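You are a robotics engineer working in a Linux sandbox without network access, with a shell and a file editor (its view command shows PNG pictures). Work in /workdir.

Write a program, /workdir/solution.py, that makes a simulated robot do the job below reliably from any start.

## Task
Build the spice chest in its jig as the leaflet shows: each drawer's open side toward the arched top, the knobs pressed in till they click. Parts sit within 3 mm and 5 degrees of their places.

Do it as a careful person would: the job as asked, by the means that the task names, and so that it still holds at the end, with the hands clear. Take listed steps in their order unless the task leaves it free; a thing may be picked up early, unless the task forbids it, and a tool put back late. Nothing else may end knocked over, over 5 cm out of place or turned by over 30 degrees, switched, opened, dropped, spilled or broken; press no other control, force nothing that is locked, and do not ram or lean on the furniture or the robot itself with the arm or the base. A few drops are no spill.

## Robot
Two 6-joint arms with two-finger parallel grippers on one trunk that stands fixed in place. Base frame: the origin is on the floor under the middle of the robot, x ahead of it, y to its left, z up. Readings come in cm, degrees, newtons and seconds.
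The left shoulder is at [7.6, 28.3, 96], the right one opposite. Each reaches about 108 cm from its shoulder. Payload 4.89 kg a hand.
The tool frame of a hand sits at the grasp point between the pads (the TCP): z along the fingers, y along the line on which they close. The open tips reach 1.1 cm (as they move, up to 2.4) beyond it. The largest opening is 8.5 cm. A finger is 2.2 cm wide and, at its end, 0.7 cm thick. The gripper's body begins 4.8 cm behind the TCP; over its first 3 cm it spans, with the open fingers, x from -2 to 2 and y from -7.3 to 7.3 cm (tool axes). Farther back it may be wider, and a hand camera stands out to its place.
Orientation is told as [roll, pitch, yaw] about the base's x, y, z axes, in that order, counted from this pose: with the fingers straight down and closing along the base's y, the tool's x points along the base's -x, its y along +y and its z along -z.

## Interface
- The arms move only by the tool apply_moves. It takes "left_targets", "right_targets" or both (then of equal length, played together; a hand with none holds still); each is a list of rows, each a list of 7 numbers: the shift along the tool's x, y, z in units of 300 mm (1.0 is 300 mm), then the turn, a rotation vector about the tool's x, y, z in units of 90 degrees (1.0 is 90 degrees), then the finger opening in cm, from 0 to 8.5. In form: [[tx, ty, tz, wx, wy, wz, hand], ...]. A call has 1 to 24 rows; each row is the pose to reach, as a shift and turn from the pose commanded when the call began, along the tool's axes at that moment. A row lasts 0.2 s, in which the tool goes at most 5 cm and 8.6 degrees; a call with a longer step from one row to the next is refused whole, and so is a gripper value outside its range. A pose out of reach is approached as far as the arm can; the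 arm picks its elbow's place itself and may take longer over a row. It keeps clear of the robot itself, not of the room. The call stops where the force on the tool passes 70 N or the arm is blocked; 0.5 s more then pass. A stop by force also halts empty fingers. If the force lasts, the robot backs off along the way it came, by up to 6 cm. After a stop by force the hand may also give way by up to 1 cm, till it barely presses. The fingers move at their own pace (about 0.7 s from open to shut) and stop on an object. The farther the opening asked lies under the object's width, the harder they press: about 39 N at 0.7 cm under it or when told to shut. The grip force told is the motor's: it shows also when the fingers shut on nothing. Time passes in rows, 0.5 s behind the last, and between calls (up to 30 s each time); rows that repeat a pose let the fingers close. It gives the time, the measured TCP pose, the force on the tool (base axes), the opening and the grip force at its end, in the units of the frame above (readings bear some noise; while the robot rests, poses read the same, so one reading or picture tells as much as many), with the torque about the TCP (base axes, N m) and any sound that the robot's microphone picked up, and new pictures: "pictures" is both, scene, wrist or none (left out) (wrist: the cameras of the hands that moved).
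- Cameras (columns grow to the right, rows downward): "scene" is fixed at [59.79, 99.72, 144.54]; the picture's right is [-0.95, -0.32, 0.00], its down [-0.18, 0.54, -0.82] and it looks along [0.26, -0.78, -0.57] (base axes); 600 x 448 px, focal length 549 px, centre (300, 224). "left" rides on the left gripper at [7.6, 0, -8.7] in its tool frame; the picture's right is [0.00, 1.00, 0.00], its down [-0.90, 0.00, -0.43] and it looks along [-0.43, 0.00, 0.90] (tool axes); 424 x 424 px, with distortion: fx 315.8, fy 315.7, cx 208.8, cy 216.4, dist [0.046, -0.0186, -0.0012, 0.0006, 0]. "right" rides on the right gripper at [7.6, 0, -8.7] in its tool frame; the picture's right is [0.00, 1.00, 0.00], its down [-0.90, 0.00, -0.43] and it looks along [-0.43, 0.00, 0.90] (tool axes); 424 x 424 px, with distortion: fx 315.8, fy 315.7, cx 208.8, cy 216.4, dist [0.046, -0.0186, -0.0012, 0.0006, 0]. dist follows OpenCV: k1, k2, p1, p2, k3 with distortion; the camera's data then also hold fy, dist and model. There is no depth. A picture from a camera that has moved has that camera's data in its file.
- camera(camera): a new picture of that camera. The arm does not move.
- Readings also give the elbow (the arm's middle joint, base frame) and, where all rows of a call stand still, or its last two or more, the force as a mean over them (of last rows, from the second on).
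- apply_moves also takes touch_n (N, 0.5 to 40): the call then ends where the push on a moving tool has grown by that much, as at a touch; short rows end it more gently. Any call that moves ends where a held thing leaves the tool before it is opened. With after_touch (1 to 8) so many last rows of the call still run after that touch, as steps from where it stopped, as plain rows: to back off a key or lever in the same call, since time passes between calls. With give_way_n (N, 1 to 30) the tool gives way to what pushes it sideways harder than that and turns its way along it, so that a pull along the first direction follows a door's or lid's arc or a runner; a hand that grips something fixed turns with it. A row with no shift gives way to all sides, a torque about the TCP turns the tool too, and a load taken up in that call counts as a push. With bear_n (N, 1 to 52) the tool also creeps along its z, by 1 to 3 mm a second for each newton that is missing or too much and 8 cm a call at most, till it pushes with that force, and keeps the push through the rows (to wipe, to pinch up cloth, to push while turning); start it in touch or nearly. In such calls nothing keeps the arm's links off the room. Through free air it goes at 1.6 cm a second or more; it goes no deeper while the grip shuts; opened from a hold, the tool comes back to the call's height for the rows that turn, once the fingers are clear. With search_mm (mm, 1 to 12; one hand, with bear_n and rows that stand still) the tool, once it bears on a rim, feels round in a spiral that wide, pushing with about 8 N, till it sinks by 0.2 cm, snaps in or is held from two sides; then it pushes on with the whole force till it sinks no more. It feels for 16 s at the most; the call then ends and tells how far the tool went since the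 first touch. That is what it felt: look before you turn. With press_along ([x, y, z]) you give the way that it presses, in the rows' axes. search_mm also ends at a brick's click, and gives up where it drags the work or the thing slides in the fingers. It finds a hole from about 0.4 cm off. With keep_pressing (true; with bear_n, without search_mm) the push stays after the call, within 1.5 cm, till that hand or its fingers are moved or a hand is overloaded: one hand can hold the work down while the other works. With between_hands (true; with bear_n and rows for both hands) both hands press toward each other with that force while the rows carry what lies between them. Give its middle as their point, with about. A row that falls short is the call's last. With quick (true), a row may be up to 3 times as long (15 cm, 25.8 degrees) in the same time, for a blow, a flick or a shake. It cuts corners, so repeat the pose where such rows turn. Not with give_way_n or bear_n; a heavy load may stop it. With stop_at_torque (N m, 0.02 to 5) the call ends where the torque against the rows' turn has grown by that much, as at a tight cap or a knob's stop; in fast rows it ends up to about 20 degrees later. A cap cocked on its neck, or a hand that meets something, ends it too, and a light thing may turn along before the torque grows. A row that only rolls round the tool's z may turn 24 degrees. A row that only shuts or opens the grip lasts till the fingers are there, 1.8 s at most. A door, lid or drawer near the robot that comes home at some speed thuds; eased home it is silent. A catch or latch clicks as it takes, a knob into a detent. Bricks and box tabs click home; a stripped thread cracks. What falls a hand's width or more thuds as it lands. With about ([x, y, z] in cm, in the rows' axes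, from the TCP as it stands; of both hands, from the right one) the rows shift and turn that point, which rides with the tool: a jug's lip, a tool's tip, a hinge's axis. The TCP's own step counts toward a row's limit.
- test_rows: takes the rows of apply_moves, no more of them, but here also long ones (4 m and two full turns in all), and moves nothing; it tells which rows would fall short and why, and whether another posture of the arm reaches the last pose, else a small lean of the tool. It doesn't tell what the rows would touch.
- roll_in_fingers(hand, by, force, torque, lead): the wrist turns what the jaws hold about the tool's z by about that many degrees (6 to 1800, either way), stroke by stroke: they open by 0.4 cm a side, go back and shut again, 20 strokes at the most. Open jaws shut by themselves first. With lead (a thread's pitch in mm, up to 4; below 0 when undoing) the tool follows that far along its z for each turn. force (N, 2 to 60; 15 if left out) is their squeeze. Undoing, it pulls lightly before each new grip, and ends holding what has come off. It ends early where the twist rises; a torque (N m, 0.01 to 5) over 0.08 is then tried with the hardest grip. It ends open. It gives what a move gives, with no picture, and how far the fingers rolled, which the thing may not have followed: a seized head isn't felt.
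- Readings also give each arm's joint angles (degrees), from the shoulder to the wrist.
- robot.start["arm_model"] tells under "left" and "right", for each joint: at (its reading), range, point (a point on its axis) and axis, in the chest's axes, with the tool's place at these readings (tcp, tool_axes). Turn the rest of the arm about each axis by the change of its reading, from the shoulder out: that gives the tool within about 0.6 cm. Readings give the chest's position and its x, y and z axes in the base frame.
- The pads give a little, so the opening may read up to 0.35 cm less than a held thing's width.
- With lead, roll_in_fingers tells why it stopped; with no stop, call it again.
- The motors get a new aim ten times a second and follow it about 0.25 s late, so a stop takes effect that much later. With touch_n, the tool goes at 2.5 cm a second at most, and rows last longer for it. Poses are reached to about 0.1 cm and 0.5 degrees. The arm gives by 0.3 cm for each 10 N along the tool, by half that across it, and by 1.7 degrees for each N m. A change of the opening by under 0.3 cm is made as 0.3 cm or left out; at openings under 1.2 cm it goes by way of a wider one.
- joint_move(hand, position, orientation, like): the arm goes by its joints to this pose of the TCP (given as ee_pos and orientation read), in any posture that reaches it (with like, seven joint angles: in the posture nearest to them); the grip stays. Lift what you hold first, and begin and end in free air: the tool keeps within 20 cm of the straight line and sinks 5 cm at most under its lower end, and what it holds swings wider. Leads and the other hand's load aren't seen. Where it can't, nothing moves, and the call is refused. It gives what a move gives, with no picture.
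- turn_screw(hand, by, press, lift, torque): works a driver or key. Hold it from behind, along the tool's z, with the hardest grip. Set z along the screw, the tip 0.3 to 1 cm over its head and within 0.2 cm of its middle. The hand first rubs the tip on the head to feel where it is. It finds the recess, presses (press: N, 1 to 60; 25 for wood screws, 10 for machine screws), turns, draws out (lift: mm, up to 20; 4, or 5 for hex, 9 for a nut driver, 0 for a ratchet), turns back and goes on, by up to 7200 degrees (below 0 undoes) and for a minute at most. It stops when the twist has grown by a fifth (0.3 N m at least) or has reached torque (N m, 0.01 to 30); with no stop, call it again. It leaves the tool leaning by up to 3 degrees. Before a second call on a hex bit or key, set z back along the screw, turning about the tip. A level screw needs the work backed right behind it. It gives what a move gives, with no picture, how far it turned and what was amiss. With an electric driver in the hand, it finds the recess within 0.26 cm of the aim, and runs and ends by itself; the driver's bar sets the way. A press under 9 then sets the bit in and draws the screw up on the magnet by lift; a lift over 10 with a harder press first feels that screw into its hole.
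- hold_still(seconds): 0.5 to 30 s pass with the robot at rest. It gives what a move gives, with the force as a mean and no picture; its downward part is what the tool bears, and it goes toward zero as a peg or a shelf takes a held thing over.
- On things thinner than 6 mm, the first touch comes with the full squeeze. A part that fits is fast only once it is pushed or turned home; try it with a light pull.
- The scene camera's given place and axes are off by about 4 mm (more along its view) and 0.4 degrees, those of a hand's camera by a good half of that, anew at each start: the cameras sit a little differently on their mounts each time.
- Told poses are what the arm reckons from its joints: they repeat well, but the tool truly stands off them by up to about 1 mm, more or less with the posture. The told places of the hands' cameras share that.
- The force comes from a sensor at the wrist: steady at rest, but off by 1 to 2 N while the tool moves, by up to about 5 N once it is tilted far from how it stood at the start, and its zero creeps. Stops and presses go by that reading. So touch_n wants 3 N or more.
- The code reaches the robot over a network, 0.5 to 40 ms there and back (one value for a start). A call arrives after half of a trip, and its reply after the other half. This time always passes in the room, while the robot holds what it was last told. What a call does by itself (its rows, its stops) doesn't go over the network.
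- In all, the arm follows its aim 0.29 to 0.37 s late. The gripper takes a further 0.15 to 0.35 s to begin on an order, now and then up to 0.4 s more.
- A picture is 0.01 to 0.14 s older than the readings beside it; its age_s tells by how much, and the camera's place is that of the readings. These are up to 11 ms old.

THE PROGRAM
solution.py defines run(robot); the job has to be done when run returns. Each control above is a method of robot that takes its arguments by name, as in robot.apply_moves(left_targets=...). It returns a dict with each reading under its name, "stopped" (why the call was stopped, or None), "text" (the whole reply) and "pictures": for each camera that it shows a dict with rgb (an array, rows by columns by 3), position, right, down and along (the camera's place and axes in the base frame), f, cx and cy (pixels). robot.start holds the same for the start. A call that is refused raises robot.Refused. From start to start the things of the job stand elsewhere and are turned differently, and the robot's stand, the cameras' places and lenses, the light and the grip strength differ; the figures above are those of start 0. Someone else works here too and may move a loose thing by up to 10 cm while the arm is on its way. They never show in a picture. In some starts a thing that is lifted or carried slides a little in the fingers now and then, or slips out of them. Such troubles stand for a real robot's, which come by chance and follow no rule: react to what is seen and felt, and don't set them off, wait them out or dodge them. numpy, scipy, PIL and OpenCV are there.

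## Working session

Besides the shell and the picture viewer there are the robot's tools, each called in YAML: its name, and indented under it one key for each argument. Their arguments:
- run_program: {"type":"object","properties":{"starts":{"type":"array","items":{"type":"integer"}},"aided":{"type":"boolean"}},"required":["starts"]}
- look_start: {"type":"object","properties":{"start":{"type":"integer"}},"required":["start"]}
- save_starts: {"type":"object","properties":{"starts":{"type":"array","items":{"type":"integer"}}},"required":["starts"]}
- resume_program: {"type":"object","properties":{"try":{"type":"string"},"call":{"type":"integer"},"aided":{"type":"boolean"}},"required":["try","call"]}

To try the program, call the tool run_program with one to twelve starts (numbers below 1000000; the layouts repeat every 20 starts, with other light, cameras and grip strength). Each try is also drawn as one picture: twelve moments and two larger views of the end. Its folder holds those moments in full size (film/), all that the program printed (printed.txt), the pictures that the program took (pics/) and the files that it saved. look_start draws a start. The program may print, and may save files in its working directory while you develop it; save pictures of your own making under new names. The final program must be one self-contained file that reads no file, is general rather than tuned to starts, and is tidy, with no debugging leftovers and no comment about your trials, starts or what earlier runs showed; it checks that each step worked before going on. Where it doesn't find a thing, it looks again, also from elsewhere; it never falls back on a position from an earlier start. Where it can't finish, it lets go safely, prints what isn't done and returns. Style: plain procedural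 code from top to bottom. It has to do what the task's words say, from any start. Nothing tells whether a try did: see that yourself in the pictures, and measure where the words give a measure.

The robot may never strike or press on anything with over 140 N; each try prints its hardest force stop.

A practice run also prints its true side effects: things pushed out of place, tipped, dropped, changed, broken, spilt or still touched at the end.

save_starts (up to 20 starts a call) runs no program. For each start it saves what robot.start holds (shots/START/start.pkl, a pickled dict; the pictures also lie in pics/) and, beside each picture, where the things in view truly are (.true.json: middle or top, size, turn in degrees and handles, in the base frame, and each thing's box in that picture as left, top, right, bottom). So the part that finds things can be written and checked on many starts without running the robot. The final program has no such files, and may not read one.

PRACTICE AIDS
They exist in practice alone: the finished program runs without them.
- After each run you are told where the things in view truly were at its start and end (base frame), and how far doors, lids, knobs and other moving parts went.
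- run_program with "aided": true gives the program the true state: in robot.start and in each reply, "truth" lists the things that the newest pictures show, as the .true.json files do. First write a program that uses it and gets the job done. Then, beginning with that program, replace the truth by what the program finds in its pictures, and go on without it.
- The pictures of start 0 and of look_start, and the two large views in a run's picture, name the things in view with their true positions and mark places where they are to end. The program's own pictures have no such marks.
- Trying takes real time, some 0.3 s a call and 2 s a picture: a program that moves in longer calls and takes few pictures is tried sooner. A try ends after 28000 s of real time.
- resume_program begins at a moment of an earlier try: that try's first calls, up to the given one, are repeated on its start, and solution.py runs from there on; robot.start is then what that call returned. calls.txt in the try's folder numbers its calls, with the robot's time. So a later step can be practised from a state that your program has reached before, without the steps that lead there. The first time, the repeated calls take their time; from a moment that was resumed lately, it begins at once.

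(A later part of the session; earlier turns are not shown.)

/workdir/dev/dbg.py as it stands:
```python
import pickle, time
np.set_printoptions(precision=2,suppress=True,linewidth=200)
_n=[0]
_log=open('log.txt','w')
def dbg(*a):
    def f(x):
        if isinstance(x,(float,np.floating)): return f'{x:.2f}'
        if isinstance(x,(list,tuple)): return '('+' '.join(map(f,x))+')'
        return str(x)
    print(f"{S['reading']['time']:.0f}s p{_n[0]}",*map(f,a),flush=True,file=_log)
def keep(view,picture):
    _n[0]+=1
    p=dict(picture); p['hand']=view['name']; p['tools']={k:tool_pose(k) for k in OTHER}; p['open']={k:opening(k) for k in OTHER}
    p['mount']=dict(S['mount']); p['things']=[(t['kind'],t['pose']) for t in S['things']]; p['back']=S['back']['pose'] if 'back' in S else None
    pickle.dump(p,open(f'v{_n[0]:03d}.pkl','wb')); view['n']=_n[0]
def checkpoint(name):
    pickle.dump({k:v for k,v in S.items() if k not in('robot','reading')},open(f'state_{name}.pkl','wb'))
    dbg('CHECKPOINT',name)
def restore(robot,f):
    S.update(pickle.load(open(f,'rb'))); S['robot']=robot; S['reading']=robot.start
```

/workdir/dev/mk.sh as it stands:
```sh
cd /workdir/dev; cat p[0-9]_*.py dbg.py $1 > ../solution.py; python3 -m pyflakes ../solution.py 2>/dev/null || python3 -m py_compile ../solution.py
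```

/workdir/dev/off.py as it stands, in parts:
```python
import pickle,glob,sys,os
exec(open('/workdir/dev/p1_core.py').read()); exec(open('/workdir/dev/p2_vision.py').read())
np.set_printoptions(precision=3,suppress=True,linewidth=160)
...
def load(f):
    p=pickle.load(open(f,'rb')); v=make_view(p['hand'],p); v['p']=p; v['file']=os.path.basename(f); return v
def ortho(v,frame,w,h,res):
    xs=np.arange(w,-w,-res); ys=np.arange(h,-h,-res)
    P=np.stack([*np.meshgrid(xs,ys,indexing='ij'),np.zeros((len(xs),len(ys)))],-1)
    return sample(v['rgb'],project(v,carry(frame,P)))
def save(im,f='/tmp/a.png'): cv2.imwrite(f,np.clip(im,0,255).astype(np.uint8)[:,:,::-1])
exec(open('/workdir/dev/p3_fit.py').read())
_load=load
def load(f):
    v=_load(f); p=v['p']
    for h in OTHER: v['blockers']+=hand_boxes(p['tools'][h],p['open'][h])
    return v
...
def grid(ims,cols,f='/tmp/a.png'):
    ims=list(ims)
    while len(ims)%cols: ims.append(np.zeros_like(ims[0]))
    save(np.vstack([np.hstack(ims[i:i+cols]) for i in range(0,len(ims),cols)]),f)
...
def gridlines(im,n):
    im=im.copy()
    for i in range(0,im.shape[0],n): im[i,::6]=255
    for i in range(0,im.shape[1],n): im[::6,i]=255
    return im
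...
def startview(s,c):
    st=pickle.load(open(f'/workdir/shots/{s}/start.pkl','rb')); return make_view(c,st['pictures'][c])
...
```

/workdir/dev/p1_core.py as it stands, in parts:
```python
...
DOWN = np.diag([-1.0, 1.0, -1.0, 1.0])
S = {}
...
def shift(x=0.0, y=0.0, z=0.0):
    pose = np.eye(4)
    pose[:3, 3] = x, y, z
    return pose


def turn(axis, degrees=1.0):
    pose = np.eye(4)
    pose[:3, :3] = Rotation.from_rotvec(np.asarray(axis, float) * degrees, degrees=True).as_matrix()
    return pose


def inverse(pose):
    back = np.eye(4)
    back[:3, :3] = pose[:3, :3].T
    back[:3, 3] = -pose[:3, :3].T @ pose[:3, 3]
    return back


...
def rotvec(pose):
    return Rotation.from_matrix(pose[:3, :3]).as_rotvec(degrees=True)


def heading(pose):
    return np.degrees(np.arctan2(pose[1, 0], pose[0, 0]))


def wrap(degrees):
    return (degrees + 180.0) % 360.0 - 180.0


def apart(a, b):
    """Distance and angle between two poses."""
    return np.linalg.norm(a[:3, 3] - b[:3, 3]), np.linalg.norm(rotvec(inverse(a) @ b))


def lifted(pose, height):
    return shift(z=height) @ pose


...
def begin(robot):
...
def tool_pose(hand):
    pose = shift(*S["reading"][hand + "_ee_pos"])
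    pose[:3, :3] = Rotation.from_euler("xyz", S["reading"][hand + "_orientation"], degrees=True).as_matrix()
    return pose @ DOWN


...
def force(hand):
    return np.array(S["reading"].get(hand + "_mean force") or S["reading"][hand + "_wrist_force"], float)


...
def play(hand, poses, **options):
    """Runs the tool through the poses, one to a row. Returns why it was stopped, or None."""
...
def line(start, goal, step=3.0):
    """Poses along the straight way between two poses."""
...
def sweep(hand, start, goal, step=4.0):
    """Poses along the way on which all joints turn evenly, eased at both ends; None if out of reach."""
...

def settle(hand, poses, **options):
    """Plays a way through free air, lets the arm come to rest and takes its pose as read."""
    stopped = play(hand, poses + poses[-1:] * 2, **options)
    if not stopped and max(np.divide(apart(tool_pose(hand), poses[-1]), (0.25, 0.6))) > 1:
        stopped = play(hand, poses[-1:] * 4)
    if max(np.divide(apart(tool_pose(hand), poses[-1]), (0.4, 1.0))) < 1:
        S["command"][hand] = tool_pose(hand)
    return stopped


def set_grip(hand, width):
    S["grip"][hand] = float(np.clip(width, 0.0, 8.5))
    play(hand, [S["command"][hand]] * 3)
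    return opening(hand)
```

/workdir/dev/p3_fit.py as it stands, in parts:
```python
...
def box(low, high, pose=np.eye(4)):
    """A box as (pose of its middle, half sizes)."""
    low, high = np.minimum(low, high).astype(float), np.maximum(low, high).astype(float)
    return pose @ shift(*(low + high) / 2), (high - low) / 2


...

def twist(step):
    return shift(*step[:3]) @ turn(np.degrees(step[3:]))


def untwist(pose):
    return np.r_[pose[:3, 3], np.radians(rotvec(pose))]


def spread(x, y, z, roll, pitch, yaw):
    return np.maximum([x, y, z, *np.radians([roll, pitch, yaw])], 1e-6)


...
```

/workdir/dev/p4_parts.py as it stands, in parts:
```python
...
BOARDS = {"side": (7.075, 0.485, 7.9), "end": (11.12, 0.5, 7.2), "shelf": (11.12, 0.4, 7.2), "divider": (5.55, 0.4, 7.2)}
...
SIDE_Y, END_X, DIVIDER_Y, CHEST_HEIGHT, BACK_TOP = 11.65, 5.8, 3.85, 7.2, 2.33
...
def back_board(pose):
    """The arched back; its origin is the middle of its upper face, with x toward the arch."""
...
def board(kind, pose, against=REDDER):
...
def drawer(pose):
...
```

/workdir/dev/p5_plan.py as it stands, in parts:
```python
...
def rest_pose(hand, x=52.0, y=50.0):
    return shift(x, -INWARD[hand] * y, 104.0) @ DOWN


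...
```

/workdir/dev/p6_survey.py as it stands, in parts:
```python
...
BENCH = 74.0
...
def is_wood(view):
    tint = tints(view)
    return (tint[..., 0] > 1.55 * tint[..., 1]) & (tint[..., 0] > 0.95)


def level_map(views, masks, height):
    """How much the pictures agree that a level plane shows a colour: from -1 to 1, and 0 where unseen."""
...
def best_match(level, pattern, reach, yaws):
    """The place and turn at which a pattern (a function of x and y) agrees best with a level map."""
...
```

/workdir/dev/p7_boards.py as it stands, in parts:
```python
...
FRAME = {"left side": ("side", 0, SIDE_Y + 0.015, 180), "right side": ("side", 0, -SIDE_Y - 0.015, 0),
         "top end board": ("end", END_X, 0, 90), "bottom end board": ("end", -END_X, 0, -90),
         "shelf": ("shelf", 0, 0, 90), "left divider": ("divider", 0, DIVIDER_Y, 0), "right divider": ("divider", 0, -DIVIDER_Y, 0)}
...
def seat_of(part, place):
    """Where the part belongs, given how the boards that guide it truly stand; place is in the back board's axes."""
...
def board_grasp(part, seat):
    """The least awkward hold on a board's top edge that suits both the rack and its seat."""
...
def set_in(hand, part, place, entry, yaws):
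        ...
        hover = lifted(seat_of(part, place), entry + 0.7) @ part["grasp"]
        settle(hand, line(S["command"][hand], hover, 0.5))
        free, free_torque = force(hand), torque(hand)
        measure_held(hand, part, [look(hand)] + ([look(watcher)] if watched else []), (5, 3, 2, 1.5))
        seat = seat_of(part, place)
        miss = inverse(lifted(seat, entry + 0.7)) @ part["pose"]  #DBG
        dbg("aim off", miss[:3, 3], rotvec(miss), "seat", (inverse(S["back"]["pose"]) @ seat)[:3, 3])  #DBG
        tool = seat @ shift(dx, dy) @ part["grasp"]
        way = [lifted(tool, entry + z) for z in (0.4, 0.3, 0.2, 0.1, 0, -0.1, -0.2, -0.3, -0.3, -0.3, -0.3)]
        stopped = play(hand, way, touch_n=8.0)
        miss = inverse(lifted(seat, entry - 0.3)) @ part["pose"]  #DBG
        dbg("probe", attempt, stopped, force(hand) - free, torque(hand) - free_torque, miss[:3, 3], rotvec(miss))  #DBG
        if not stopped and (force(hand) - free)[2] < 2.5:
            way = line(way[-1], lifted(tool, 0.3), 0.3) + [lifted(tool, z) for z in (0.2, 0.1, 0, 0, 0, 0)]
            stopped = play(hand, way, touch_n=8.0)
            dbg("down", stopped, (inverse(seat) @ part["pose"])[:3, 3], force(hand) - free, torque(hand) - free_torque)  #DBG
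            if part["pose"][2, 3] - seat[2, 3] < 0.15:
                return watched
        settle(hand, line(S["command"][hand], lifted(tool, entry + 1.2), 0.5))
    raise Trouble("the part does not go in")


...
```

```bash
cd /workdir; cat > /tmp/t.py <<'E'
exec(open('/workdir/dev/off.py').read())
L=[]
for f in sorted(glob.glob('runs/009_start13/v*.pkl')):
    v=load(f); h=v['name']
    T=inverse(v['p']['tools'][h])@v['told']
    if h=='left': L.append(T)
for T in L: print(T[:3,3],rotvec(inverse(L[0])@T))
E
python3 /tmp/t.py; cat dev/ex4.py | head -30; head -c 1500 runs/009_start13/pics/0*_left.json | head -40
```

```text
[ 7.663  0.035 -8.76 ] [0. 0. 0.]
[ 7.655  0.072 -8.767] [ 0.008 -0.004  0.076]
[ 7.615  0.07  -8.787] [ 0.004 -0.046 -0.024]
[ 7.627 -0.084 -8.724] [-0.206 -0.033 -0.003]
[ 7.64  -0.062 -8.754] [-0.109 -0.022  0.028]
[ 7.631  0.049 -8.763] [-0.033 -0.043  0.042]
[ 7.532  0.068 -8.724] [-0.024  0.062  0.042]
[ 7.635 -0.071 -8.76 ] [-0.129 -0.062  0.013]
[ 7.646  0.064 -8.747] [-0.014 -0.096  0.066]
[ 7.526  0.088 -8.76 ] [-0.109  0.044  0.116]
[ 7.689  0.052 -8.737] [-0.005 -0.052  0.043]
[ 7.63   0.085 -8.767] [-0.01  -0.059  0.018]
[ 7.641  0.054 -8.734] [-0.101  0.018  0.047]
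[ 7.532  0.043 -8.719] [-0.058  0.039  0.101]
[ 7.645  0.035 -8.765] [-0.059 -0.007  0.015]
[ 7.666  0.095 -8.777] [-0.086 -0.102  0.037]
[ 7.632  0.035 -8.778] [-0.007  0.004  0.054]
[ 7.632  0.091 -8.731] [-0.075 -0.067  0.033]
def run(robot):
    begin(robot)
    gov('left',shift(68,22,100)@turn(Z,-90)@DOWN)
    view('right','g_side',[68,22,105],30,90,80)
    gov('left',shift(68,22,100)@turn(Z,-180+10)@DOWN)
    gov('left',shift(68,22,100)@turn(Z,0)@DOWN)
    view('right','g_cam',[68,22,108],32,90,80)
    gov('left',shift(68,22,100)@turn(Z,90)@DOWN)
    view('right','g_open',[68,22,102],22,90,85)
    for w in (8.5,7,5,3,2,1,0):
        print(w,set_grip('left',w),S['reading']['left_grip_force'],S['reading']['time'])
        snap('right',f'g_w{w}'); snap('left',f'o_w{w}')
    set_grip('left',8.5)
    gov('right',shift(55,-40,105)@DOWN)
    k=0
    for a in [([63.6,18.9,75],14,0,25),([63.6,18.9,75],14,58,25),([63.6,18.9,75],15,58,50),([63.6,18.9,75],15,-122,45),([63.6,18.9,75],14,-32,35)]:
        view('left',f'k{k}',*a); k+=1
    gov('left',shift(65,35,105)@DOWN)
    view('left','lf0',[105,14,85],50,0,45)
    view('left','lf1',[108,14,85],48,-45,45)
    gov('left',shift(65,45,105)@DOWN)
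    view('right','lf2',[108,10,85],48,60,45)
==> runs/009_start13/pics/000_left.json <==
{"position": [55.46, 36.87, 107.69], "right": [0.0034, 1.0, -0.0008], "down": [0.9032, -0.0027, 0.4293], "along": [0.4293, -0.0021, -0.9032], "f": 315.8, "cx": 208.8, "cy": 216.4, "fy": 315.7, "dist": [0.046, -0.0186, -0.0012, 0.0006, 0], "model": "radial", "age_s": 0.045}
==> runs/009_start13/pics/002_left.json <==
{"position": [66.2, 13.12, 119.73], "right": [0.2552, 0.9669, -0.0023], "down": [0.8782, -0.2307, 0.4191], "along": [0.4046, -0.109, -0.908], "f": 315.8, "cx": 208.8, "cy": 216.4, "fy": 315.7, "dist": [0.046, -0.0186, -0.0012, 0.0006, 0], "model": "radial", "age_s": 0.048}
==> runs/009_start13/pics/005_left.json <==
{"position": [65.44, 38.07, 119.68], "right": [0.0045, 1.0, 0.0017], "down": [0.9043, -0.0047, 0.4268], "along": [0.4268, -0.0004, -0.9043], "f": 315.8, "cx": 208.8, "cy": 216.4, "fy": 315.7, "dist": [0.046, -0.0186, -0.0012, 0.0006, 0], "model": "radial", "age_s": 0.032}
==> runs/009_start13/pics/007_left.json <==
{"position": [69.98, 5.98, 119.25], "right": [0.0004, 1.0, -0.0057], "down": [0.6734, 0.0039, 0.7393], "along": [0.7393, -0.0041, -0.6734], "f": 315.8, "cx": 208.8, "cy": 216.4, "fy": 315.7, "dist": [0.046, -0.0186, -0.0012, 0.0006, 0], "model": "radial", "age_s": 0.032}
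==> runs/009_start13/pics/010_left.json <==
{"position": [88.67, 17.22, 101.74], "right": [0.9397, -0.3419, -0.0029], "down": [-0.3093, -0.8536, 0.4191], "along": [-0.1458, -0.393, -0.9079], "f": 315.8, "cx": 208.8, "cy": 216.4, "fy": 315.7, "dist": [0.046, -0.0186, -0.0012, 0.0006, 0], "model": "radial", "age_s": 0.049}
==> runs/009_start13/pics/012_left.json <==
{"position": [78.75, 14.33, 98.12], "right": [0.8153, 0.579, -0.0025], "down": [0.5257, -0.7384, 0.4224], "along": [0.2427, -0.3456, -0.9064], "f": 315.8, "cx": 208.8, "cy": 216.4, "fy": 315.7, "dist": [0.046, -0.0186, -0.0012, 0.0006, 0], "model": "radial", "age_s": 0.053}
==> runs/009_start13/pics/015_left.json <==
{"position": [71.86, 5.99, 103.47], "right": [0.0007, 1.0, 0.0008], "down": [0.9048, -0.001, 0.4259], "along": [0.4259, 0.0004, -0.9048], "f": 315.8, "cx": 208.8, "cy": 216.4, "fy": 315.7, "dist": [0.046, -0.0186, -0.0012, 0.0006, 0], "model": "radial", "age_s": 0.046}
==> runs/009_start13/pics/017_left.json <==
{"position": [78.93, -4.35, 101.78], "right": [-0.8721, 0.4894, 0.0042], "down": [0.4454, 0.7902, 0.421], "along": [0.2027, 0.369, -0.907], "f": 315.8, "cx": 208.8, "cy": 216.4, "fy": 315.7, "dist": [0.046, -0.0186, -0.0012, 0.0006, 0], "model": "radial", "age_s": 0.04}
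==> runs/009_start13/pics/034_left.json <==
{"position": [90.18, 52.34, 109.02], "right": [0.9904, -0.1378, -0.0084], "down": [-0.1211, -0.8967, 0.4259], "along": [-0.0663, -0.4207, -0.9048], "f": 315.8, "cx": 208.8, "cy": 216.4, "fy": 315.7, "dist": [0.046, -0.0186, -0.0012, 0.0006, 0], "model": "radial", "age_s": 0.029}
==> runs/009_start13/pics/037_left.json <==
{"position": [75.87, 41.6, 109.19], "right": [0.1458, 0.9894, 0.0001], "down": [0.8968, -0.1323, 0.4224], "along": [0.418, -0.0615, -0.9064], "f": 315.8, "cx": 208.8, "cy": 216.4, "fy": 315.7, "dist": [0.046, -0.0186, -0.0012, 0.0006, 0], "model": "radial", "age_s": 0.021}
==> runs/009_start13/pics/041_left.json <==
{"position": [79.55, 33.49, 96.42], "right": [-0.9867, 0.1628, 0.0045], "down": [0.1489, 0.8904, 0.4303], "along": [0.0661, 0.4251, -0.9027], "f": 315.8, "cx": 208.8, "cy": 216.4, "fy": 315.7, "dist": [0.046, -0.0186, -0.0012, 0.0006, 0], "model": "radial", "age_s": 0.033}
==> runs/009_start13/pics/051_left.json <==
{"position": [77.23, 17.8, 94.37], "right": [-0.0009, 1.0, 0.0007], "down": [0.902, 0.0006, 0.4317], "along": [0.4318, 0.001, -0.902], "f": 315.8, "cx": 208.8, "cy": 216.4, "fy": 315.7, "dist": [0.046, -0.0186, -0.0012, 0.0006, 0], "model": "radial", "age_s": 0.023}
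==> runs/009_start13/pics/053_left.json <==
{"position": [77.32, 17.67, 92.71], "right": [0.0074, 1.0, 0.0004], "down": [0.9019, -0.0069, 0.4318], "along": [0.4318, -0.0029, -0.9019], "f": 315.8, "cx": 208.8, "cy": 216.4, "fy": 315.7, "dist": [0.046, -0.0186, -0.0012, 0.0006, 0], "model": "radial", "age_s": 0.032}
==> runs/009_start13/pics/060_left.json <==
{"position": [77.43, 17.76, 96.34], "right": [0.0073, 1.0, -0.0052], "down": [0.9042, -0.0044, 0.427], "along": [0.4269, -0.0078, -0.9043], "f": 315.8, "cx": 208.8, "cy": 216.4, "fy": 315.7, "dist": [0.046, -0.0186, -0.0012, 0.0006, 0], "model": "radial", "age_s": 0.029}
==> runs/009_start13/pics/065_left.json <==
{"position": [86.99, 31.11, 95.31], "right": [-0.9876, 0.1573, 0.0012], "down": [0.1315, 0.8212, 0.5554], "along": [0.0864, 0.5485, -0.8317], "f": 315.8, "cx": 208.8, "cy": 216.4, "fy": 315.7, "dist": [0.046, -0.0186, -0.0012, 0.0006, 0], "model": "radial", "age_s": 0.025}
==> runs/009_start13/pics/078_left.json <==
{"position": [76.21, -5.54, 93.19], "right": [0.0016, 1.0, 0.0014], "down": [0.8316, -0.0021, 0.5553], "along": [0.5553, 0.0003, -0.8316], "f": 315.8, "cx": 208.8, "cy": 216.4, "fy": 315.7, "dist": [0.046, -0.0186, -0.0012, 0.0006, 0], "model": "radial", "age_s": 0.029}
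==> runs/009_start13/pics/080_left.json <==
{"position": [76.16, -5.55, 91.59], "right": [0.0018, 1.0, -0.005], "down": [0.8352, 0.0012, 0.5499], "along": [0.5499, -0.0051, -0.8352], "f": 315.8, "cx": 208.8, "cy": 216.4, "fy": 315.7, "dist": [0.046, -0.0186, -0.0012, 0.0006, 0], "model": "radial", "age_s": 0.024}
==> runs/009_start13/pics/086_left.json <==
{"position": [76.2, -5.62, 91.53], "right": [-0.0005, 1.0, -0.005], "down": [0.835, 0.0031, 0.5502], "along": [0.5502, -0.0039, -0.835], "f": 315.8, "cx": 208.8, "cy": 216.4, "fy": 315.7, "dist": [0.046, -0.0186, -0.0012, 0.0006, 0], "model": "radial", "age_s": 0.045}
==> runs/009_start13/pics/093_left.json <==
{"position": [76.17, -5.74, 95.12], "right": [-0.0003, 1.0, 0.0076], "down": [0.8353, -0.004, 0.5497], "along": [0.5497, 0.0065, -0.8353], "f": 315.8, "cx": 208.8, "cy": 216.4, "fy": 315.7, "dist": [0.046, -0.0186, -0.0012, 0.0006, 0], "model": "radial", "age_s": 0.053}
```

```bash
cd /workdir; cat > dev/ex8.py <<'E'
def run(robot):
    begin(robot)
    h='left'
    P=shift(86,10,92)@turn(Z,-90)@DOWN
    def err(tag,goal=None):
        e=inverse(S['command'][h] if goal is None else goal)@tool_pose(h)
        dbg(tag,e[:3,3],rotvec(e),S['reading']['left_joint angles'])
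    play(h,sweep(h,S['command'][h],P)+[P]*3); err('arrive')
    play(h,[P]*5); err('hold')
    for k in range(5):
        play(h,[S['command'][h]@turn(Z,.2)]*3); err('yaw+.2',P)
    play(h,[P]*3); err('back')
    for k in range(5):
        play(h,[S['command'][h]@turn(X,.2)]*3); err('roll+.2',P)
    play(h,[P]*3); err('back')
    for k in range(5):
        play(h,[S['command'][h]@shift(0,.04,0)]*3); err('y+.04',P)
    play(h,[P]*3); err('back')
    for step in (.1,.25,.5,1.5):
        for k in range(2):
            play(h,line(P,lifted(P,1.5),step)+[lifted(P,1.5)]*2); err(f'up {step}')
            play(h,line(lifted(P,1.5),P,step)+[P]*2); err(f'down {step}')
    for d in (X,-X,Y,-Y,Z,-Z):
        play(h,[P@turn(d,2.0)]*3+[P]*3); err(f'from rot {d}')
E
sh dev/mk.sh ex8.py
```

```text
(no output)
```

run_program:
  starts: [13]

```text
start 13: the program ran to its end; ended at 76 s after 42 calls; force stops 0; side effects: none; picture: runs/010_start13/film.png
truly, at the start (base frame, cm): divider middle [77.1, 41.4, 78.4], turned -99.0 degrees; side board middle [80.9, 40.8, 78.7], turned -99.0 degrees; divider middle [84.8, 40.2, 78.4], turned 81.0 degrees; side board middle [88.6, 39.6, 78.7], turned 81.0 degrees; end board middle [92.5, 39.0, 78.4], turned -99.0 degrees; notched shelf board middle [96.3, 38.4, 78.4], turned -99.0 degrees; end board middle [100.2, 37.8, 78.4], turned 81.0 degrees; spice drawer middle [91.8, -20.6, 77.6], turned 155.0 degrees; spice drawer middle [95.7, -28.9, 77.6], turned 179.0 degrees; spice drawer middle [87.4, -33.0, 77.6], turned 91.0 degrees; spice drawer middle [104.9, -31.6, 77.6], turned -121.0 degrees; spice drawer middle [73.9, -42.7, 77.6], turned 64.0 degrees; spice drawer middle [88.0, -44.7, 77.6], turned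 -5.0 degrees; turned knob middle [68.0, 11.2, 75.0], turned -131.0 degrees; turned knob middle [62.7, -11.6, 75.6], turned -107.0 degrees; turned knob middle [99.2, -18.2, 75.0], turned 56.0 degrees
truly, at the end (base frame, cm): divider middle [77.1, 41.4, 78.4], turned -99.0 degrees; side board middle [80.9, 40.8, 78.7], turned -99.0 degrees; divider middle [84.8, 40.2, 78.4], turned 81.0 degrees; side board middle [88.6, 39.6, 78.7], turned 81.0 degrees; end board middle [92.5, 39.0, 78.4], turned -99.0 degrees; notched shelf board middle [96.3, 38.4, 78.4], turned -99.0 degrees; end board middle [100.2, 37.8, 78.4], turned 81.0 degrees; spice drawer middle [91.8, -20.6, 77.6], turned 155.0 degrees; spice drawer middle [95.7, -28.9, 77.6], turned 179.0 degrees; spice drawer middle [87.4, -33.0, 77.6], turned 91.0 degrees; spice drawer middle [104.9, -31.6, 77.6], turned -121.0 degrees; spice drawer middle [73.9, -42.7, 77.6], turned 64.0 degrees; spice drawer middle [88.0, -44.7, 77.6], turned -5.0 degrees; turned knob middle [68.0, 11.2, 75.0], turned -131.0 degrees; turned knob middle [62.7, -11.6, 75.6], turned -107.0 degrees; turned knob middle [99.2, -18.2, 75.0], turned 56.0 degrees
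```

```bash
cd /workdir; cat runs/010_start13/log.txt | cut -d' ' -f3-
```

```text
arrive [0.04 0.04 0.01] [ 0.1 -0.2 -0.2] (12.80 57.90 0.00 35.60 93.50 89.80 -77.10)
hold [0.04 0.04 0.  ] [-0.  -0.2 -0.2] (12.80 57.90 0.00 35.60 93.50 89.80 -77.10)
yaw+.2 [0.05 0.04 0.  ] [-0.  -0.2 -0.2] (12.80 57.90 0.00 35.60 93.50 89.80 -77.10)
yaw+.2 [0.04 0.04 0.01] [ 0.1 -0.2  0.3] (12.80 57.90 0.00 35.60 93.50 89.80 -77.60)
yaw+.2 [0.04 0.04 0.01] [ 0.  -0.2  0.3] (12.80 57.90 0.00 35.60 93.50 89.80 -77.60)
yaw+.2 [0.04 0.04 0.01] [ 0.1 -0.2  0.8] (12.80 57.90 0.00 35.60 93.50 89.80 -78.10)
yaw+.2 [0.04 0.04 0.01] [ 0.1 -0.2  0.8] (12.80 57.90 0.00 35.60 93.50 89.80 -78.10)
back [0.04 0.04 0.01] [ 0.1 -0.2 -0.2] (12.80 57.90 0.00 35.60 93.50 89.80 -77.10)
roll+.2 [0.04 0.04 0.01] [ 0.1 -0.2 -0.2] (12.80 57.90 0.00 35.60 93.50 89.80 -77.10)
roll+.2 [0.03 0.04 0.  ] [ 0.4  0.2 -0.2] (12.80 58.40 0.00 34.60 92.50 90.10 -77.00)
roll+.2 [0.03 0.04 0.01] [ 0.4  0.2 -0.2] (12.80 58.40 0.00 34.60 92.50 90.10 -77.00)
roll+.2 [0.04 0.05 0.01] [ 0.8 -0.2 -0.2] (12.70 58.60 0.00 34.20 92.00 89.60 -77.10)
roll+.2 [0.04 0.05 0.  ] [ 0.8 -0.2 -0.2] (12.70 58.50 0.00 34.20 92.00 89.60 -77.10)
back [0.04 0.03 0.01] [ 0.1 -0.2 -0.2] (12.80 57.90 0.00 35.60 93.50 89.80 -77.10)
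y+.04 [0.04 0.03 0.  ] [ 0.1 -0.2 -0.2] (12.80 57.90 0.00 35.60 93.50 89.80 -77.10)
y+.04 [0.11 0.09 0.02] [ 0.1 -0.2 -0.2] (12.70 58.00 0.00 35.50 93.40 89.80 -77.10)
y+.04 [0.05 0.16 0.  ] [-0.  -0.2 -0.2] (12.70 58.20 0.00 35.10 93.20 89.80 -77.10)
y+.04 [0.05 0.16 0.  ] [-0.  -0.2 -0.2] (12.70 58.20 0.00 35.10 93.20 89.80 -77.10)
y+.04 [0.1  0.24 0.  ] [-0.  -0.2 -0.2] (12.70 58.30 0.00 34.90 93.10 89.80 -77.10)
back [0.06 0.01 0.03] [ 0.1 -0.2 -0.2] (12.80 57.80 0.00 35.80 93.60 89.80 -77.10)
up 0.1 [0.05 0.01 0.  ] [-0.  -0.2 -0.2] (12.80 57.70 0.00 33.90 91.50 89.80 -77.10)
down 0.1 [ 0.05  0.   -0.02] [ 0.1 -0.2 -0.2] (12.80 57.80 0.00 35.70 93.50 89.80 -77.00)
up 0.1 [ 0.06  0.03 -0.02] [ 0.1 -0.2 -0.2] (12.70 57.70 0.00 33.80 91.50 89.80 -77.10)
down 0.1 [0.06 0.02 0.  ] [ 0.1 -0.2 -0.2] (12.80 57.80 0.00 35.70 93.50 89.80 -77.10)
up 0.25 [0.05 0.01 0.02] [-0.  -0.2 -0.2] (12.80 57.70 0.00 33.80 91.50 89.80 -77.10)
down 0.25 [ 0.03  0.04 -0.03] [ 0.1 -0.2 -0.2] (12.80 57.90 0.00 35.60 93.40 89.80 -77.10)
up 0.25 [ 0.05  0.05 -0.02] [-0.  -0.2 -0.2] (12.80 57.70 0.00 33.70 91.40 89.80 -77.00)
down 0.25 [0.03 0.03 0.  ] [ 0.1 -0.2 -0.2] (12.80 57.90 0.00 35.60 93.50 89.80 -77.00)
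up 0.5 [ 0.1  -0.04  0.01] [ 0.1 -0.2 -0.2] (12.80 57.60 0.00 34.00 91.60 89.80 -77.10)
down 0.5 [0.05 0.   0.  ] [ 0.1 -0.2 -0.2] (12.80 57.80 0.00 35.80 93.60 89.80 -77.10)
up 0.5 [0.06 0.02 0.03] [ 0.1 -0.2 -0.2] (12.80 57.70 0.00 33.90 91.50 89.80 -77.10)
down 0.5 [0.05 0.03 0.  ] [ 0.1 -0.2 -0.2] (12.80 57.80 0.00 35.70 93.50 89.80 -77.10)
up 1.5 [0.05 0.04 0.03] [-0.  -0.2 -0.2] (12.80 57.70 0.00 33.90 91.50 89.80 -77.10)
down 1.5 [0.05 0.01 0.02] [ 0.1 -0.2 -0.2] (12.80 57.80 0.00 35.70 93.60 89.80 -77.10)
up 1.5 [0.04 0.   0.02] [-0.  -0.2 -0.2] (12.80 57.70 0.00 33.90 91.50 89.80 -77.10)
down 1.5 [ 0.04 -0.01 -0.04] [ 0.1 -0.2 -0.2] (12.80 57.80 0.00 35.70 93.50 89.80 -77.00)
from rot [1. 0. 0.] [ 0.07  0.02 -0.02] [-0.1  0.  -0.2] (12.80 57.70 0.00 35.90 93.70 90.00 -77.00)
from rot [-1. -0. -0.] [0.09 0.03 0.01] [-0.3  0.  -0.2] (12.80 57.60 0.00 36.20 94.10 90.00 -77.00)
from rot [0. 1. 0.] [0.1  0.06 0.01] [-0.  -0.2 -0.2] (12.70 57.80 0.00 35.70 93.60 89.90 -77.00)
from rot [-0. -1. -0.] [0.05 0.04 0.  ] [-0.  -0.3 -0.2] (12.70 57.80 0.00 35.80 93.70 89.70 -77.10)
from rot [0. 0. 1.] [0.06 0.05 0.  ] [-0.  -0.3 -0.2] (12.70 57.80 0.00 35.80 93.70 89.70 -77.10)
from rot [-0. -0. -1.] [0.06 0.04 0.  ] [-0.  -0.3 -0.2] (12.70 57.80 0.00 35.80 93.70 89.70 -77.10)
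```

```bash
cd /workdir; cat > dev/ex8.py <<'E'
def run(robot):
    begin(robot)
    h='left'; out=[]
    for P in (shift(86,10,92)@turn(Z,-90)@DOWN, shift(80.03,20.02,92)@turn(Z,0.13)@turn(Y,-16)@DOWN):
        play(h,sweep(h,S['command'][h],P)+[P]*3)
        for tag,f in (('x',lambda k:shift(.025*k,0,0)@P),('y',lambda k:shift(0,.025*k,0)@P),('rx',lambda k:P@turn(X,.125*k)),('ry',lambda k:P@turn(Y,.125*k)),('rz',lambda k:P@turn(Z,.125*k))):
            rows=[]
            for k in list(range(0,13))+list(range(12,-1,-1)):
                play(h,[f(k)]*2)
                T=tool_pose(h)
                rows.append([*(T[:3,3]-P[:3,3]),*rotvec(inverse(P)@T),*S['reading']['left_joint angles']])
            out.append((tag,rows))
    pickle.dump(out,open('q.pkl','wb'))
E
sh dev/mk.sh ex8.py
```

```text
(no output)
```

run_program:
  starts: [13]

```text
start 13: the program ran to its end; ended at 282 s after 262 calls; force stops 0; side effects: none; picture: runs/011_start13/film.png
truly, at the start (base frame, cm): divider middle [77.1, 41.4, 78.4], turned -99.0 degrees; side board middle [80.9, 40.8, 78.7], turned -99.0 degrees; divider middle [84.8, 40.2, 78.4], turned 81.0 degrees; side board middle [88.6, 39.6, 78.7], turned 81.0 degrees; end board middle [92.5, 39.0, 78.4], turned -99.0 degrees; notched shelf board middle [96.3, 38.4, 78.4], turned -99.0 degrees; end board middle [100.2, 37.8, 78.4], turned 81.0 degrees; spice drawer middle [91.8, -20.6, 77.6], turned 155.0 degrees; spice drawer middle [95.7, -28.9, 77.6], turned 179.0 degrees; spice drawer middle [87.4, -33.0, 77.6], turned 91.0 degrees; spice drawer middle [104.9, -31.6, 77.6], turned -121.0 degrees; spice drawer middle [73.9, -42.7, 77.6], turned 64.0 degrees; spice drawer middle [88.0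, -44.7, 77.6], turned -5.0 degrees; turned knob middle [68.0, 11.2, 75.0], turned -131.0 degrees; turned knob middle [62.7, -11.6, 75.6], turned -107.0 degrees; turned knob middle [99.2, -18.2, 75.0], turned 56.0 degrees
truly, at the end (base frame, cm): divider middle [77.1, 41.4, 78.4], turned -99.0 degrees; side board middle [80.9, 40.8, 78.7], turned -99.0 degrees; divider middle [84.8, 40.2, 78.4], turned 81.0 degrees; side board middle [88.6, 39.6, 78.7], turned 81.0 degrees; end board middle [92.5, 39.0, 78.4], turned -99.0 degrees; notched shelf board middle [96.3, 38.4, 78.4], turned -99.0 degrees; end board middle [100.2, 37.8, 78.4], turned 81.0 degrees; spice drawer middle [91.8, -20.6, 77.6], turned 155.0 degrees; spice drawer middle [95.7, -28.9, 77.6], turned 179.0 degrees; spice drawer middle [87.4, -33.0, 77.6], turned 91.0 degrees; spice drawer middle [104.9, -31.6, 77.6], turned -121.0 degrees; spice drawer middle [73.9, -42.7, 77.6], turned 64.0 degrees; spice drawer middle [88.0, -44.7, 77.6], turned -5.0 degrees; turned knob middle [68.0, 11.2, 75.0], turned -131.0 degrees; turned knob middle [62.7, -11.6, 75.6], turned -107.0 degrees; turned knob middle [99.2, -18.2, 75.0], turned 56.0 degrees
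```

```bash
cd /workdir; cat > /tmp/t.py <<'E'
import pickle,numpy as np,cv2
out=pickle.load(open('runs/011_start13/q.pkl','rb'))
im=np.full((2*400,5*340,3),255,np.uint8)
for n,(tag,rows) in enumerate(out):
    r=np.array(rows); ox,oy=(n%5)*340+20,(n//5)*400+300
    ks=np.array(list(range(13))+list(range(12,-1,-1)))
    pos=tag in('x','y'); sc=700 if pos else 140; cmd=ks*(.025 if pos else .125)
    cv2.putText(im,tag,(ox,oy-270),0,.8,(0,0,0),2)
    for g in range(-1,4): cv2.line(im,(ox,oy-70*g),(ox+300,oy-70*g),(210,210,210))
    cv2.line(im,(ox,oy),(ox+12*24,oy-210),(150,150,150))
    for c,col in enumerate(((0,0,255),(0,160,0),(255,0,0))):
        pts=np.c_[ox+ks*24,oy-r[:,c+(0 if pos else 3)]*sc].astype(np.int32)
        cv2.polylines(im,[pts[:13]],False,col,2); cv2.polylines(im,[pts[13:]],False,col,1)
cv2.imwrite('/tmp/a.png',im)
E
python3 /tmp/t.py
```

```text
(no output)
```

View /tmp/a.png

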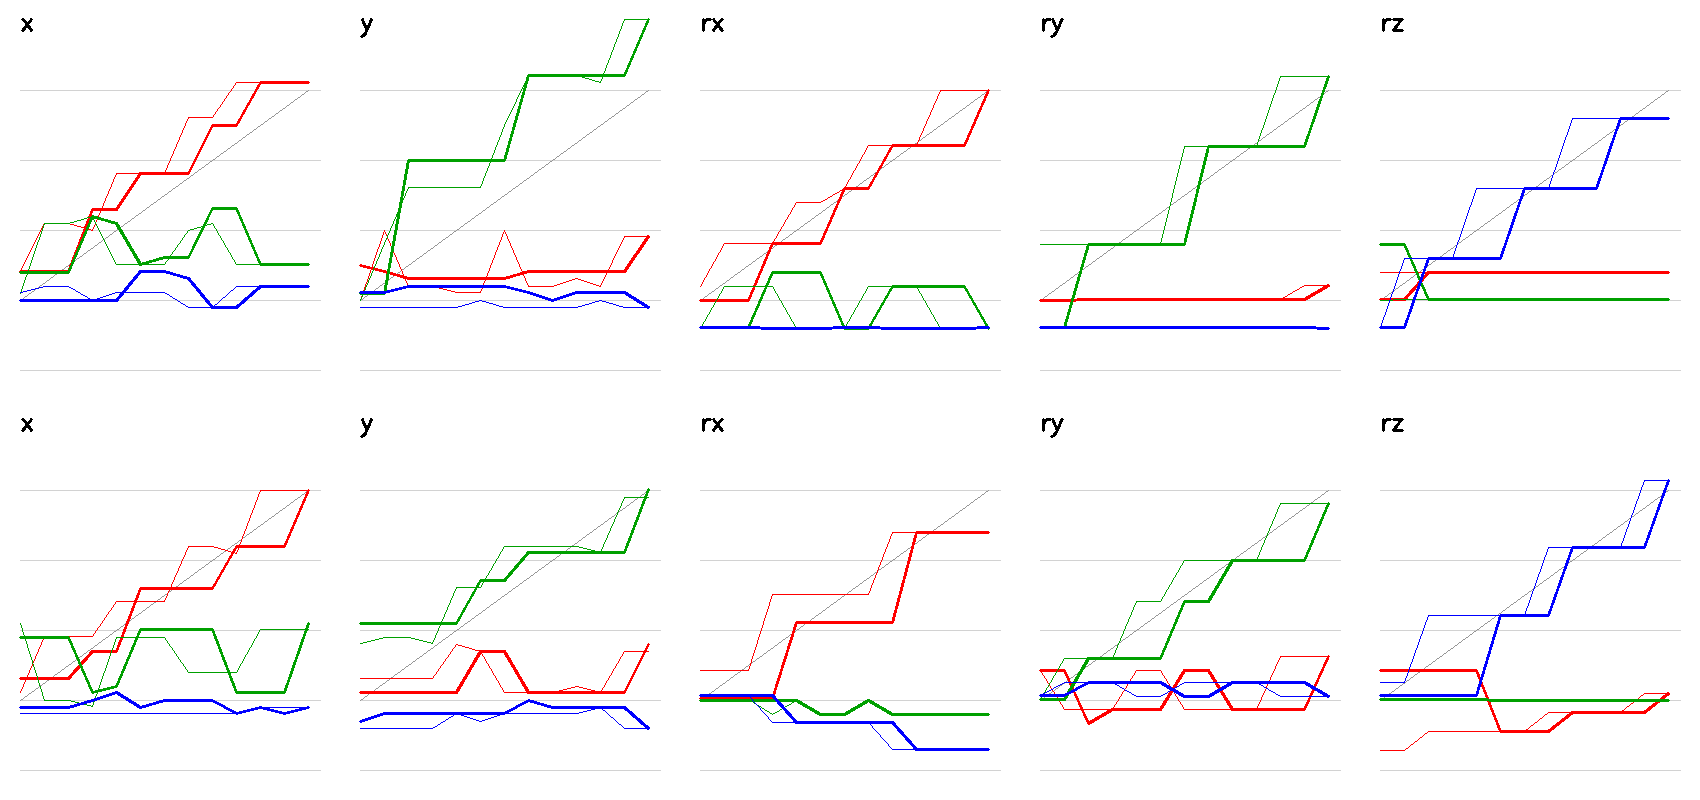

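```bash
cd /workdir/dev; python3 - <<'E'
s=open('p1_core.py').read()
a=s.index('def settle'); b=s.index('def set_grip')
s=s[:a]+'''def settle(hand, poses, **options):
    """Plays a way and lets the arm come to rest. The reckoned command is drawn a little toward the reading."""
    stopped = play(hand, poses + poses[-1:] * 2, **options)
    if not stopped and max(np.divide(apart(tool_pose(hand), poses[-1]), (0.25, 0.7))) > 1:
        stopped = play(hand, poses[-1:] * 4)
    off = untwist(inverse(S["command"][hand]) @ tool_pose(hand))
    if np.linalg.norm(off[:3]) < 0.5:
        S["command"][hand] = S["command"][hand] @ twist(0.25 * off)
    return stopped


'''+s[b:]
t=open('p3_fit.py').read()
a=t.index('def twist'); b=t.index('def spread')
tw=t[a:b]; t=t[:a]+t[b:]
s=s.replace('def heading(pose)',tw+'def heading(pose)')
open('p1_core.py','w').write(s); open('p3_fit.py','w').write(t)
s=open('p7_boards.py').read()
s=s.replace('''(0.4, 0.3, 0.2, 0.1, 0, -0.1, -0.2, -0.3, -0.3, -0.3, -0.3)]
        stopped = play(hand, way, touch_n=8.0)''','''(0.5, 0.3, 0.15, 0, -0.1, -0.2, -0.3, -0.4, -0.5, -0.5, -0.5, -0.5)]
        stopped = play(hand, way, touch_n=12.0)''')
s=s.replace('entry - 0.3)) @','entry - 0.5)) @').replace('(force(hand) - free)[2] < 2.5','(force(hand) - free)[2] < 4.0')
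s=s.replace('''way = line(way[-1], lifted(tool, 0.3), 0.3) + [lifted(tool, z) for z in (0.2, 0.1, 0, 0, 0, 0)]''','''way = line(way[-1], lifted(tool, 0.2), 0.35) + [lifted(tool, z) for z in (0.1, 0, 0, 0, 0)]''')
open('p7_boards.py','w').write(s)
E
cat > sim.py <<'E'
# offline world from the truth files
exec(open('/workdir/dev/off.py').read())
for f in sorted(glob.glob('/workdir/dev/p[5-9]_*.py')): exec(open(f).read())
import json,time,types
def dbg(*a): pass
def truth(s):
    T={}
    for f in glob.glob(f'/workdir/shots/{s}/pics/*.true.json'):
        for t in json.load(open(f))['things']: T[(t['name'],tuple(t['centre']))]=t
    return list(T.values())
def world(s,jy,leaf=(20,0)):
    st=pickle.load(open(f'/workdir/shots/{s}/start.pkl','rb'))
    begin(types.SimpleNamespace(start=st))
    S['command']['right']=rest_pose('right')
    back=back_board(shift(85,jy,BENCH+BACK_TOP)); S['back']=back
    K={'divider':'divider','side board':'side','end board':'end','notched shelf board':'shelf'}
    for t in truth(s):
        c=t['centre']
        if t['name'] in K: S['things'].append(board(K[t['name']],shift(c[0],c[1],t['foot_top_z'][1])@turn(Z,t['yaw'])))
        if t['name']=='spice drawer': S['things'].append(drawer(shift(c[0],c[1],81.2)@turn(Z,t['yaw'])))
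    S['fixtures'].update(bench=box((59.5,-130,0),(200,130,BENCH)),jig=box((-10.6,-16,-BACK_TOP),(12.5,16,-1.5),back['pose']),back=box((-9.4,-14.4,-BACK_TOP),(12.2,14.4,0),back['pose']),
       leaflet=box((-1.6,-21.5,-9),(30.2,21.5,.3),shift(85+leaf[0],jy+leaf[1],75.3)@turn(Y,-60)))
def jig_y(s):
    v=startview(s,'scene'); S.setdefault('mount',{}); 
    m=is_wood(v)
    sc,j=best_match(level_map([v],[m],76.3),back_pattern,19.0,(0,))
    return j[1,3]
E
cat > /tmp/t.py <<'E'
exec(open('/workdir/dev/sim.py').read())
JY=[jig_y(s) for s in range(20)]; print(JY); pickle.dump(JY,open('/workdir/dev/jy.pkl','wb'))
for s in range(20):
    world(s,JY[s]); res=[]
    if len([t for t in S['things'] if t['kind'] in BOARDS])<7: print(s,'few',len(S['things'])); continue
    def dbg(*a): res.append('%d/%g/%g/%d'%(a[3],a[5],a[7],a[11]))
    t0=time.time()
    for name,(kind,x,y,yaw) in FRAME.items():
        places=[shift(x,y,CHEST_HEIGHT)@turn(Z,yaw+flip) for flip in ((0,) if kind in("side","end") else (0,180))]
        racked=[t for t in S["things"] if t["kind"]==kind and "place" not in t]
        part,place=min(itertools.product(racked,places),key=lambda p:abs(wrap(heading(S["back"]["pose"]@p[1])-heading(p[0]["pose"]))))
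        try: board_grasp(part,seat_of(part,place))
        except Trouble: res.append('FAIL')
        part.update(place=place,pose=S['back']['pose']@place); S['placed'][name]=part
    print(s,JY[s],res,round(time.time()-t0,1))
E
python3 /tmp/t.py
```

```text
[np.float64(16.5), np.float64(5.75), np.float64(0.75), np.float64(-0.25), np.float64(5.5), np.float64(5.0), np.float64(6.25), np.float64(6.0), np.float64(11.25), np.float64(37.5), np.float64(16.5), np.float64(-3.5), np.float64(11.25), np.float64(7.25), np.float64(-4.5), np.float64(6.5), np.float64(1.25), np.float64(-4.25), np.float64(11.5), np.float64(6.25)]
0 16.5 ['0/0/1/0', '0/0/1/0', '16/1.8/1/0', '0/0/1/0', '0/0/1/0', '0/-2.85/1/0', '0/-2.85/1/0'] 0.0
1 5.75 ['0/0/1/0', '-8/0/1/0', '16/1.8/1/0', '0/0/1/0', '0/0/1/0', '0/-2.85/1/0', '0/2.85/1/0'] 0.0
2 0.75 ['0/0/1/0', '-16/0/1/0', '16/6/1/0', '0/0/1/0', '0/0/1/0', '0/-2.85/1/0', '0/2.85/1/0'] 0.0
3 -0.25 ['0/0/1/0', '-24/0/1/0', '32/0/0.3/0', '0/0/1/0', '0/-1.8/1/0', '0/-2.85/1/0', '0/2.85/1/0'] 0.0
4 5.5 ['0/0/1/0', '-16/0/1/0', '8/6/1/2', '0/0/1/0', '0/0/1/0', '0/-2.85/1/0', '0/-2.85/1/0'] 0.0
5 5.0 ['0/0/1/0', '-16/0/1/0', '16/1.8/1/0', '0/0/1/0', '0/0/1/0', '0/-2.85/1/0', '0/2.85/1/0'] 0.0
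6 6.25 ['0/0/1/0', '-8/0/1/0', '16/0/1/0', '0/0/1/0', '0/0/1/0', '0/-2.85/1/0', '0/-2.85/1/0'] 0.0
7 6.0 ['0/0/1/0', '-8/0/1/0', '16/1.8/0.3/8', '0/0/1/0', '0/0/1/0', '0/-2.85/1/0', '0/-2.85/1/0'] 0.1
8 11.25 ['0/0/1/0', '-8/0/1/0', '8/0/1/0', '0/0/1/0', '0/0/1/0', '0/-2.85/1/0', '0/-2.85/1/0'] 0.0
9 37.5 ['40/-2.9/-0.4/0', '0/-2.9/-0.4/0', '0/0/1/0', '0/0/1/0', '0/0/1/0', '0/-2.85/1/0', '0/-2.85/1/0'] 0.2
10 16.5 ['0/0/1/0', '0/0/1/0', '0/1.8/0.3/6', '0/0/1/0', '0/0/1/0', '0/-2.85/1/0', '0/-2.85/1/0'] 0.1
11 -3.5 ['0/0/1/0', '-24/0/1/0', '40/0/-0.4/0', '0/0/1/0', '-8/-1.8/1/0', '0/-2.85/1/0', '8/2.85/1/0'] 0.1
12 11.25 ['0/0/1/0', '-8/0/1/0', '8/1.8/1/2', '0/0/1/0', '0/0/1/0', '0/-2.85/1/0', '0/-2.85/1/0'] 0.0
13 7.25 ['0/0/1/0', '-8/0/1/0', '16/0/0.3/10', '0/0/1/0', '0/0/1/0', '0/-2.85/1/0', '0/-2.85/1/0'] 0.1
14 -4.5 ['0/0/1/0', '-32/0/1/0', '40/0/-0.4/0', '0/0/1/0', '-8/-1.8/1/0', '0/-2.85/1/0', '8/2.85/1/0'] 0.1
15 6.5 ['0/0/1/0', '-8/0/1/0', '16/0/1/0', '0/0/1/0', '0/0/1/0', '0/-2.85/1/0', '0/2.85/1/0'] 0.0
16 1.25 ['0/0/1/0', '-16/0/1/0', '16/6/1/0', '0/0/1/0', '0/0/1/0', '0/-2.85/1/0', '0/2.85/1/0'] 0.0
17 -4.25 ['0/0/1/0', '-32/0/1/0', '40/0/-0.4/0', '0/0/1/0', '-8/-1.8/1/0', '0/2.85/1/0', '-8/-2.85/1/0'] 0.1
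18 11.5 ['0/0/1/0', '-8/0/1/0', '8/0/0.3/6', '0/0/1/0', '0/0/1/0', '0/-2.85/1/0', '0/-2.85/1/0'] 0.1
19 6.25 ['0/0/1/0', '-8/0/1/0', '16/1.8/0.3/6', '0/0/1/0', '0/0/1/0', '0/-2.85/1/0', '0/-2.85/1/0'] 0.1
```

```bash
cd /workdir; cat > /tmp/t.py <<'E'
exec(open('/workdir/dev/off.py').read())
v=load('runs/009_start13/v021.pkl'); S['mount']=v['p']['mount']
th=v['p']['things']
print([(k,p[:3,3]) for k,p in th])
ims=[]
p=th[1][1].copy() if th[1][1][1,3]>30 else th[3][1].copy()
fr=shift(84.7,40.2,76.3)@turn(Z,-9)
im=ortho(v,fr,8,8,0.02); ims.append(gridlines(im,50))
ims.append(cv2.resize(v['rgb'],(800,800),interpolation=cv2.INTER_CUBIC)[::-1,::-1])
grid(ims,2)
E
python3 /tmp/t.py
```

```text
[('divider', array([76.87 , 41.477, 82.009])), ('side', array([84.961, 17.727, 83.52 ])), ('divider', array([84.593, 40.255, 82.028])), ('side', array([88.443, 39.642, 82.69 ])), ('end', array([92.319, 39.054, 82.018])), ('shelf', array([96.255, 38.437, 82.031])), ('end', array([100.093,  37.834,  82.037]))]
```

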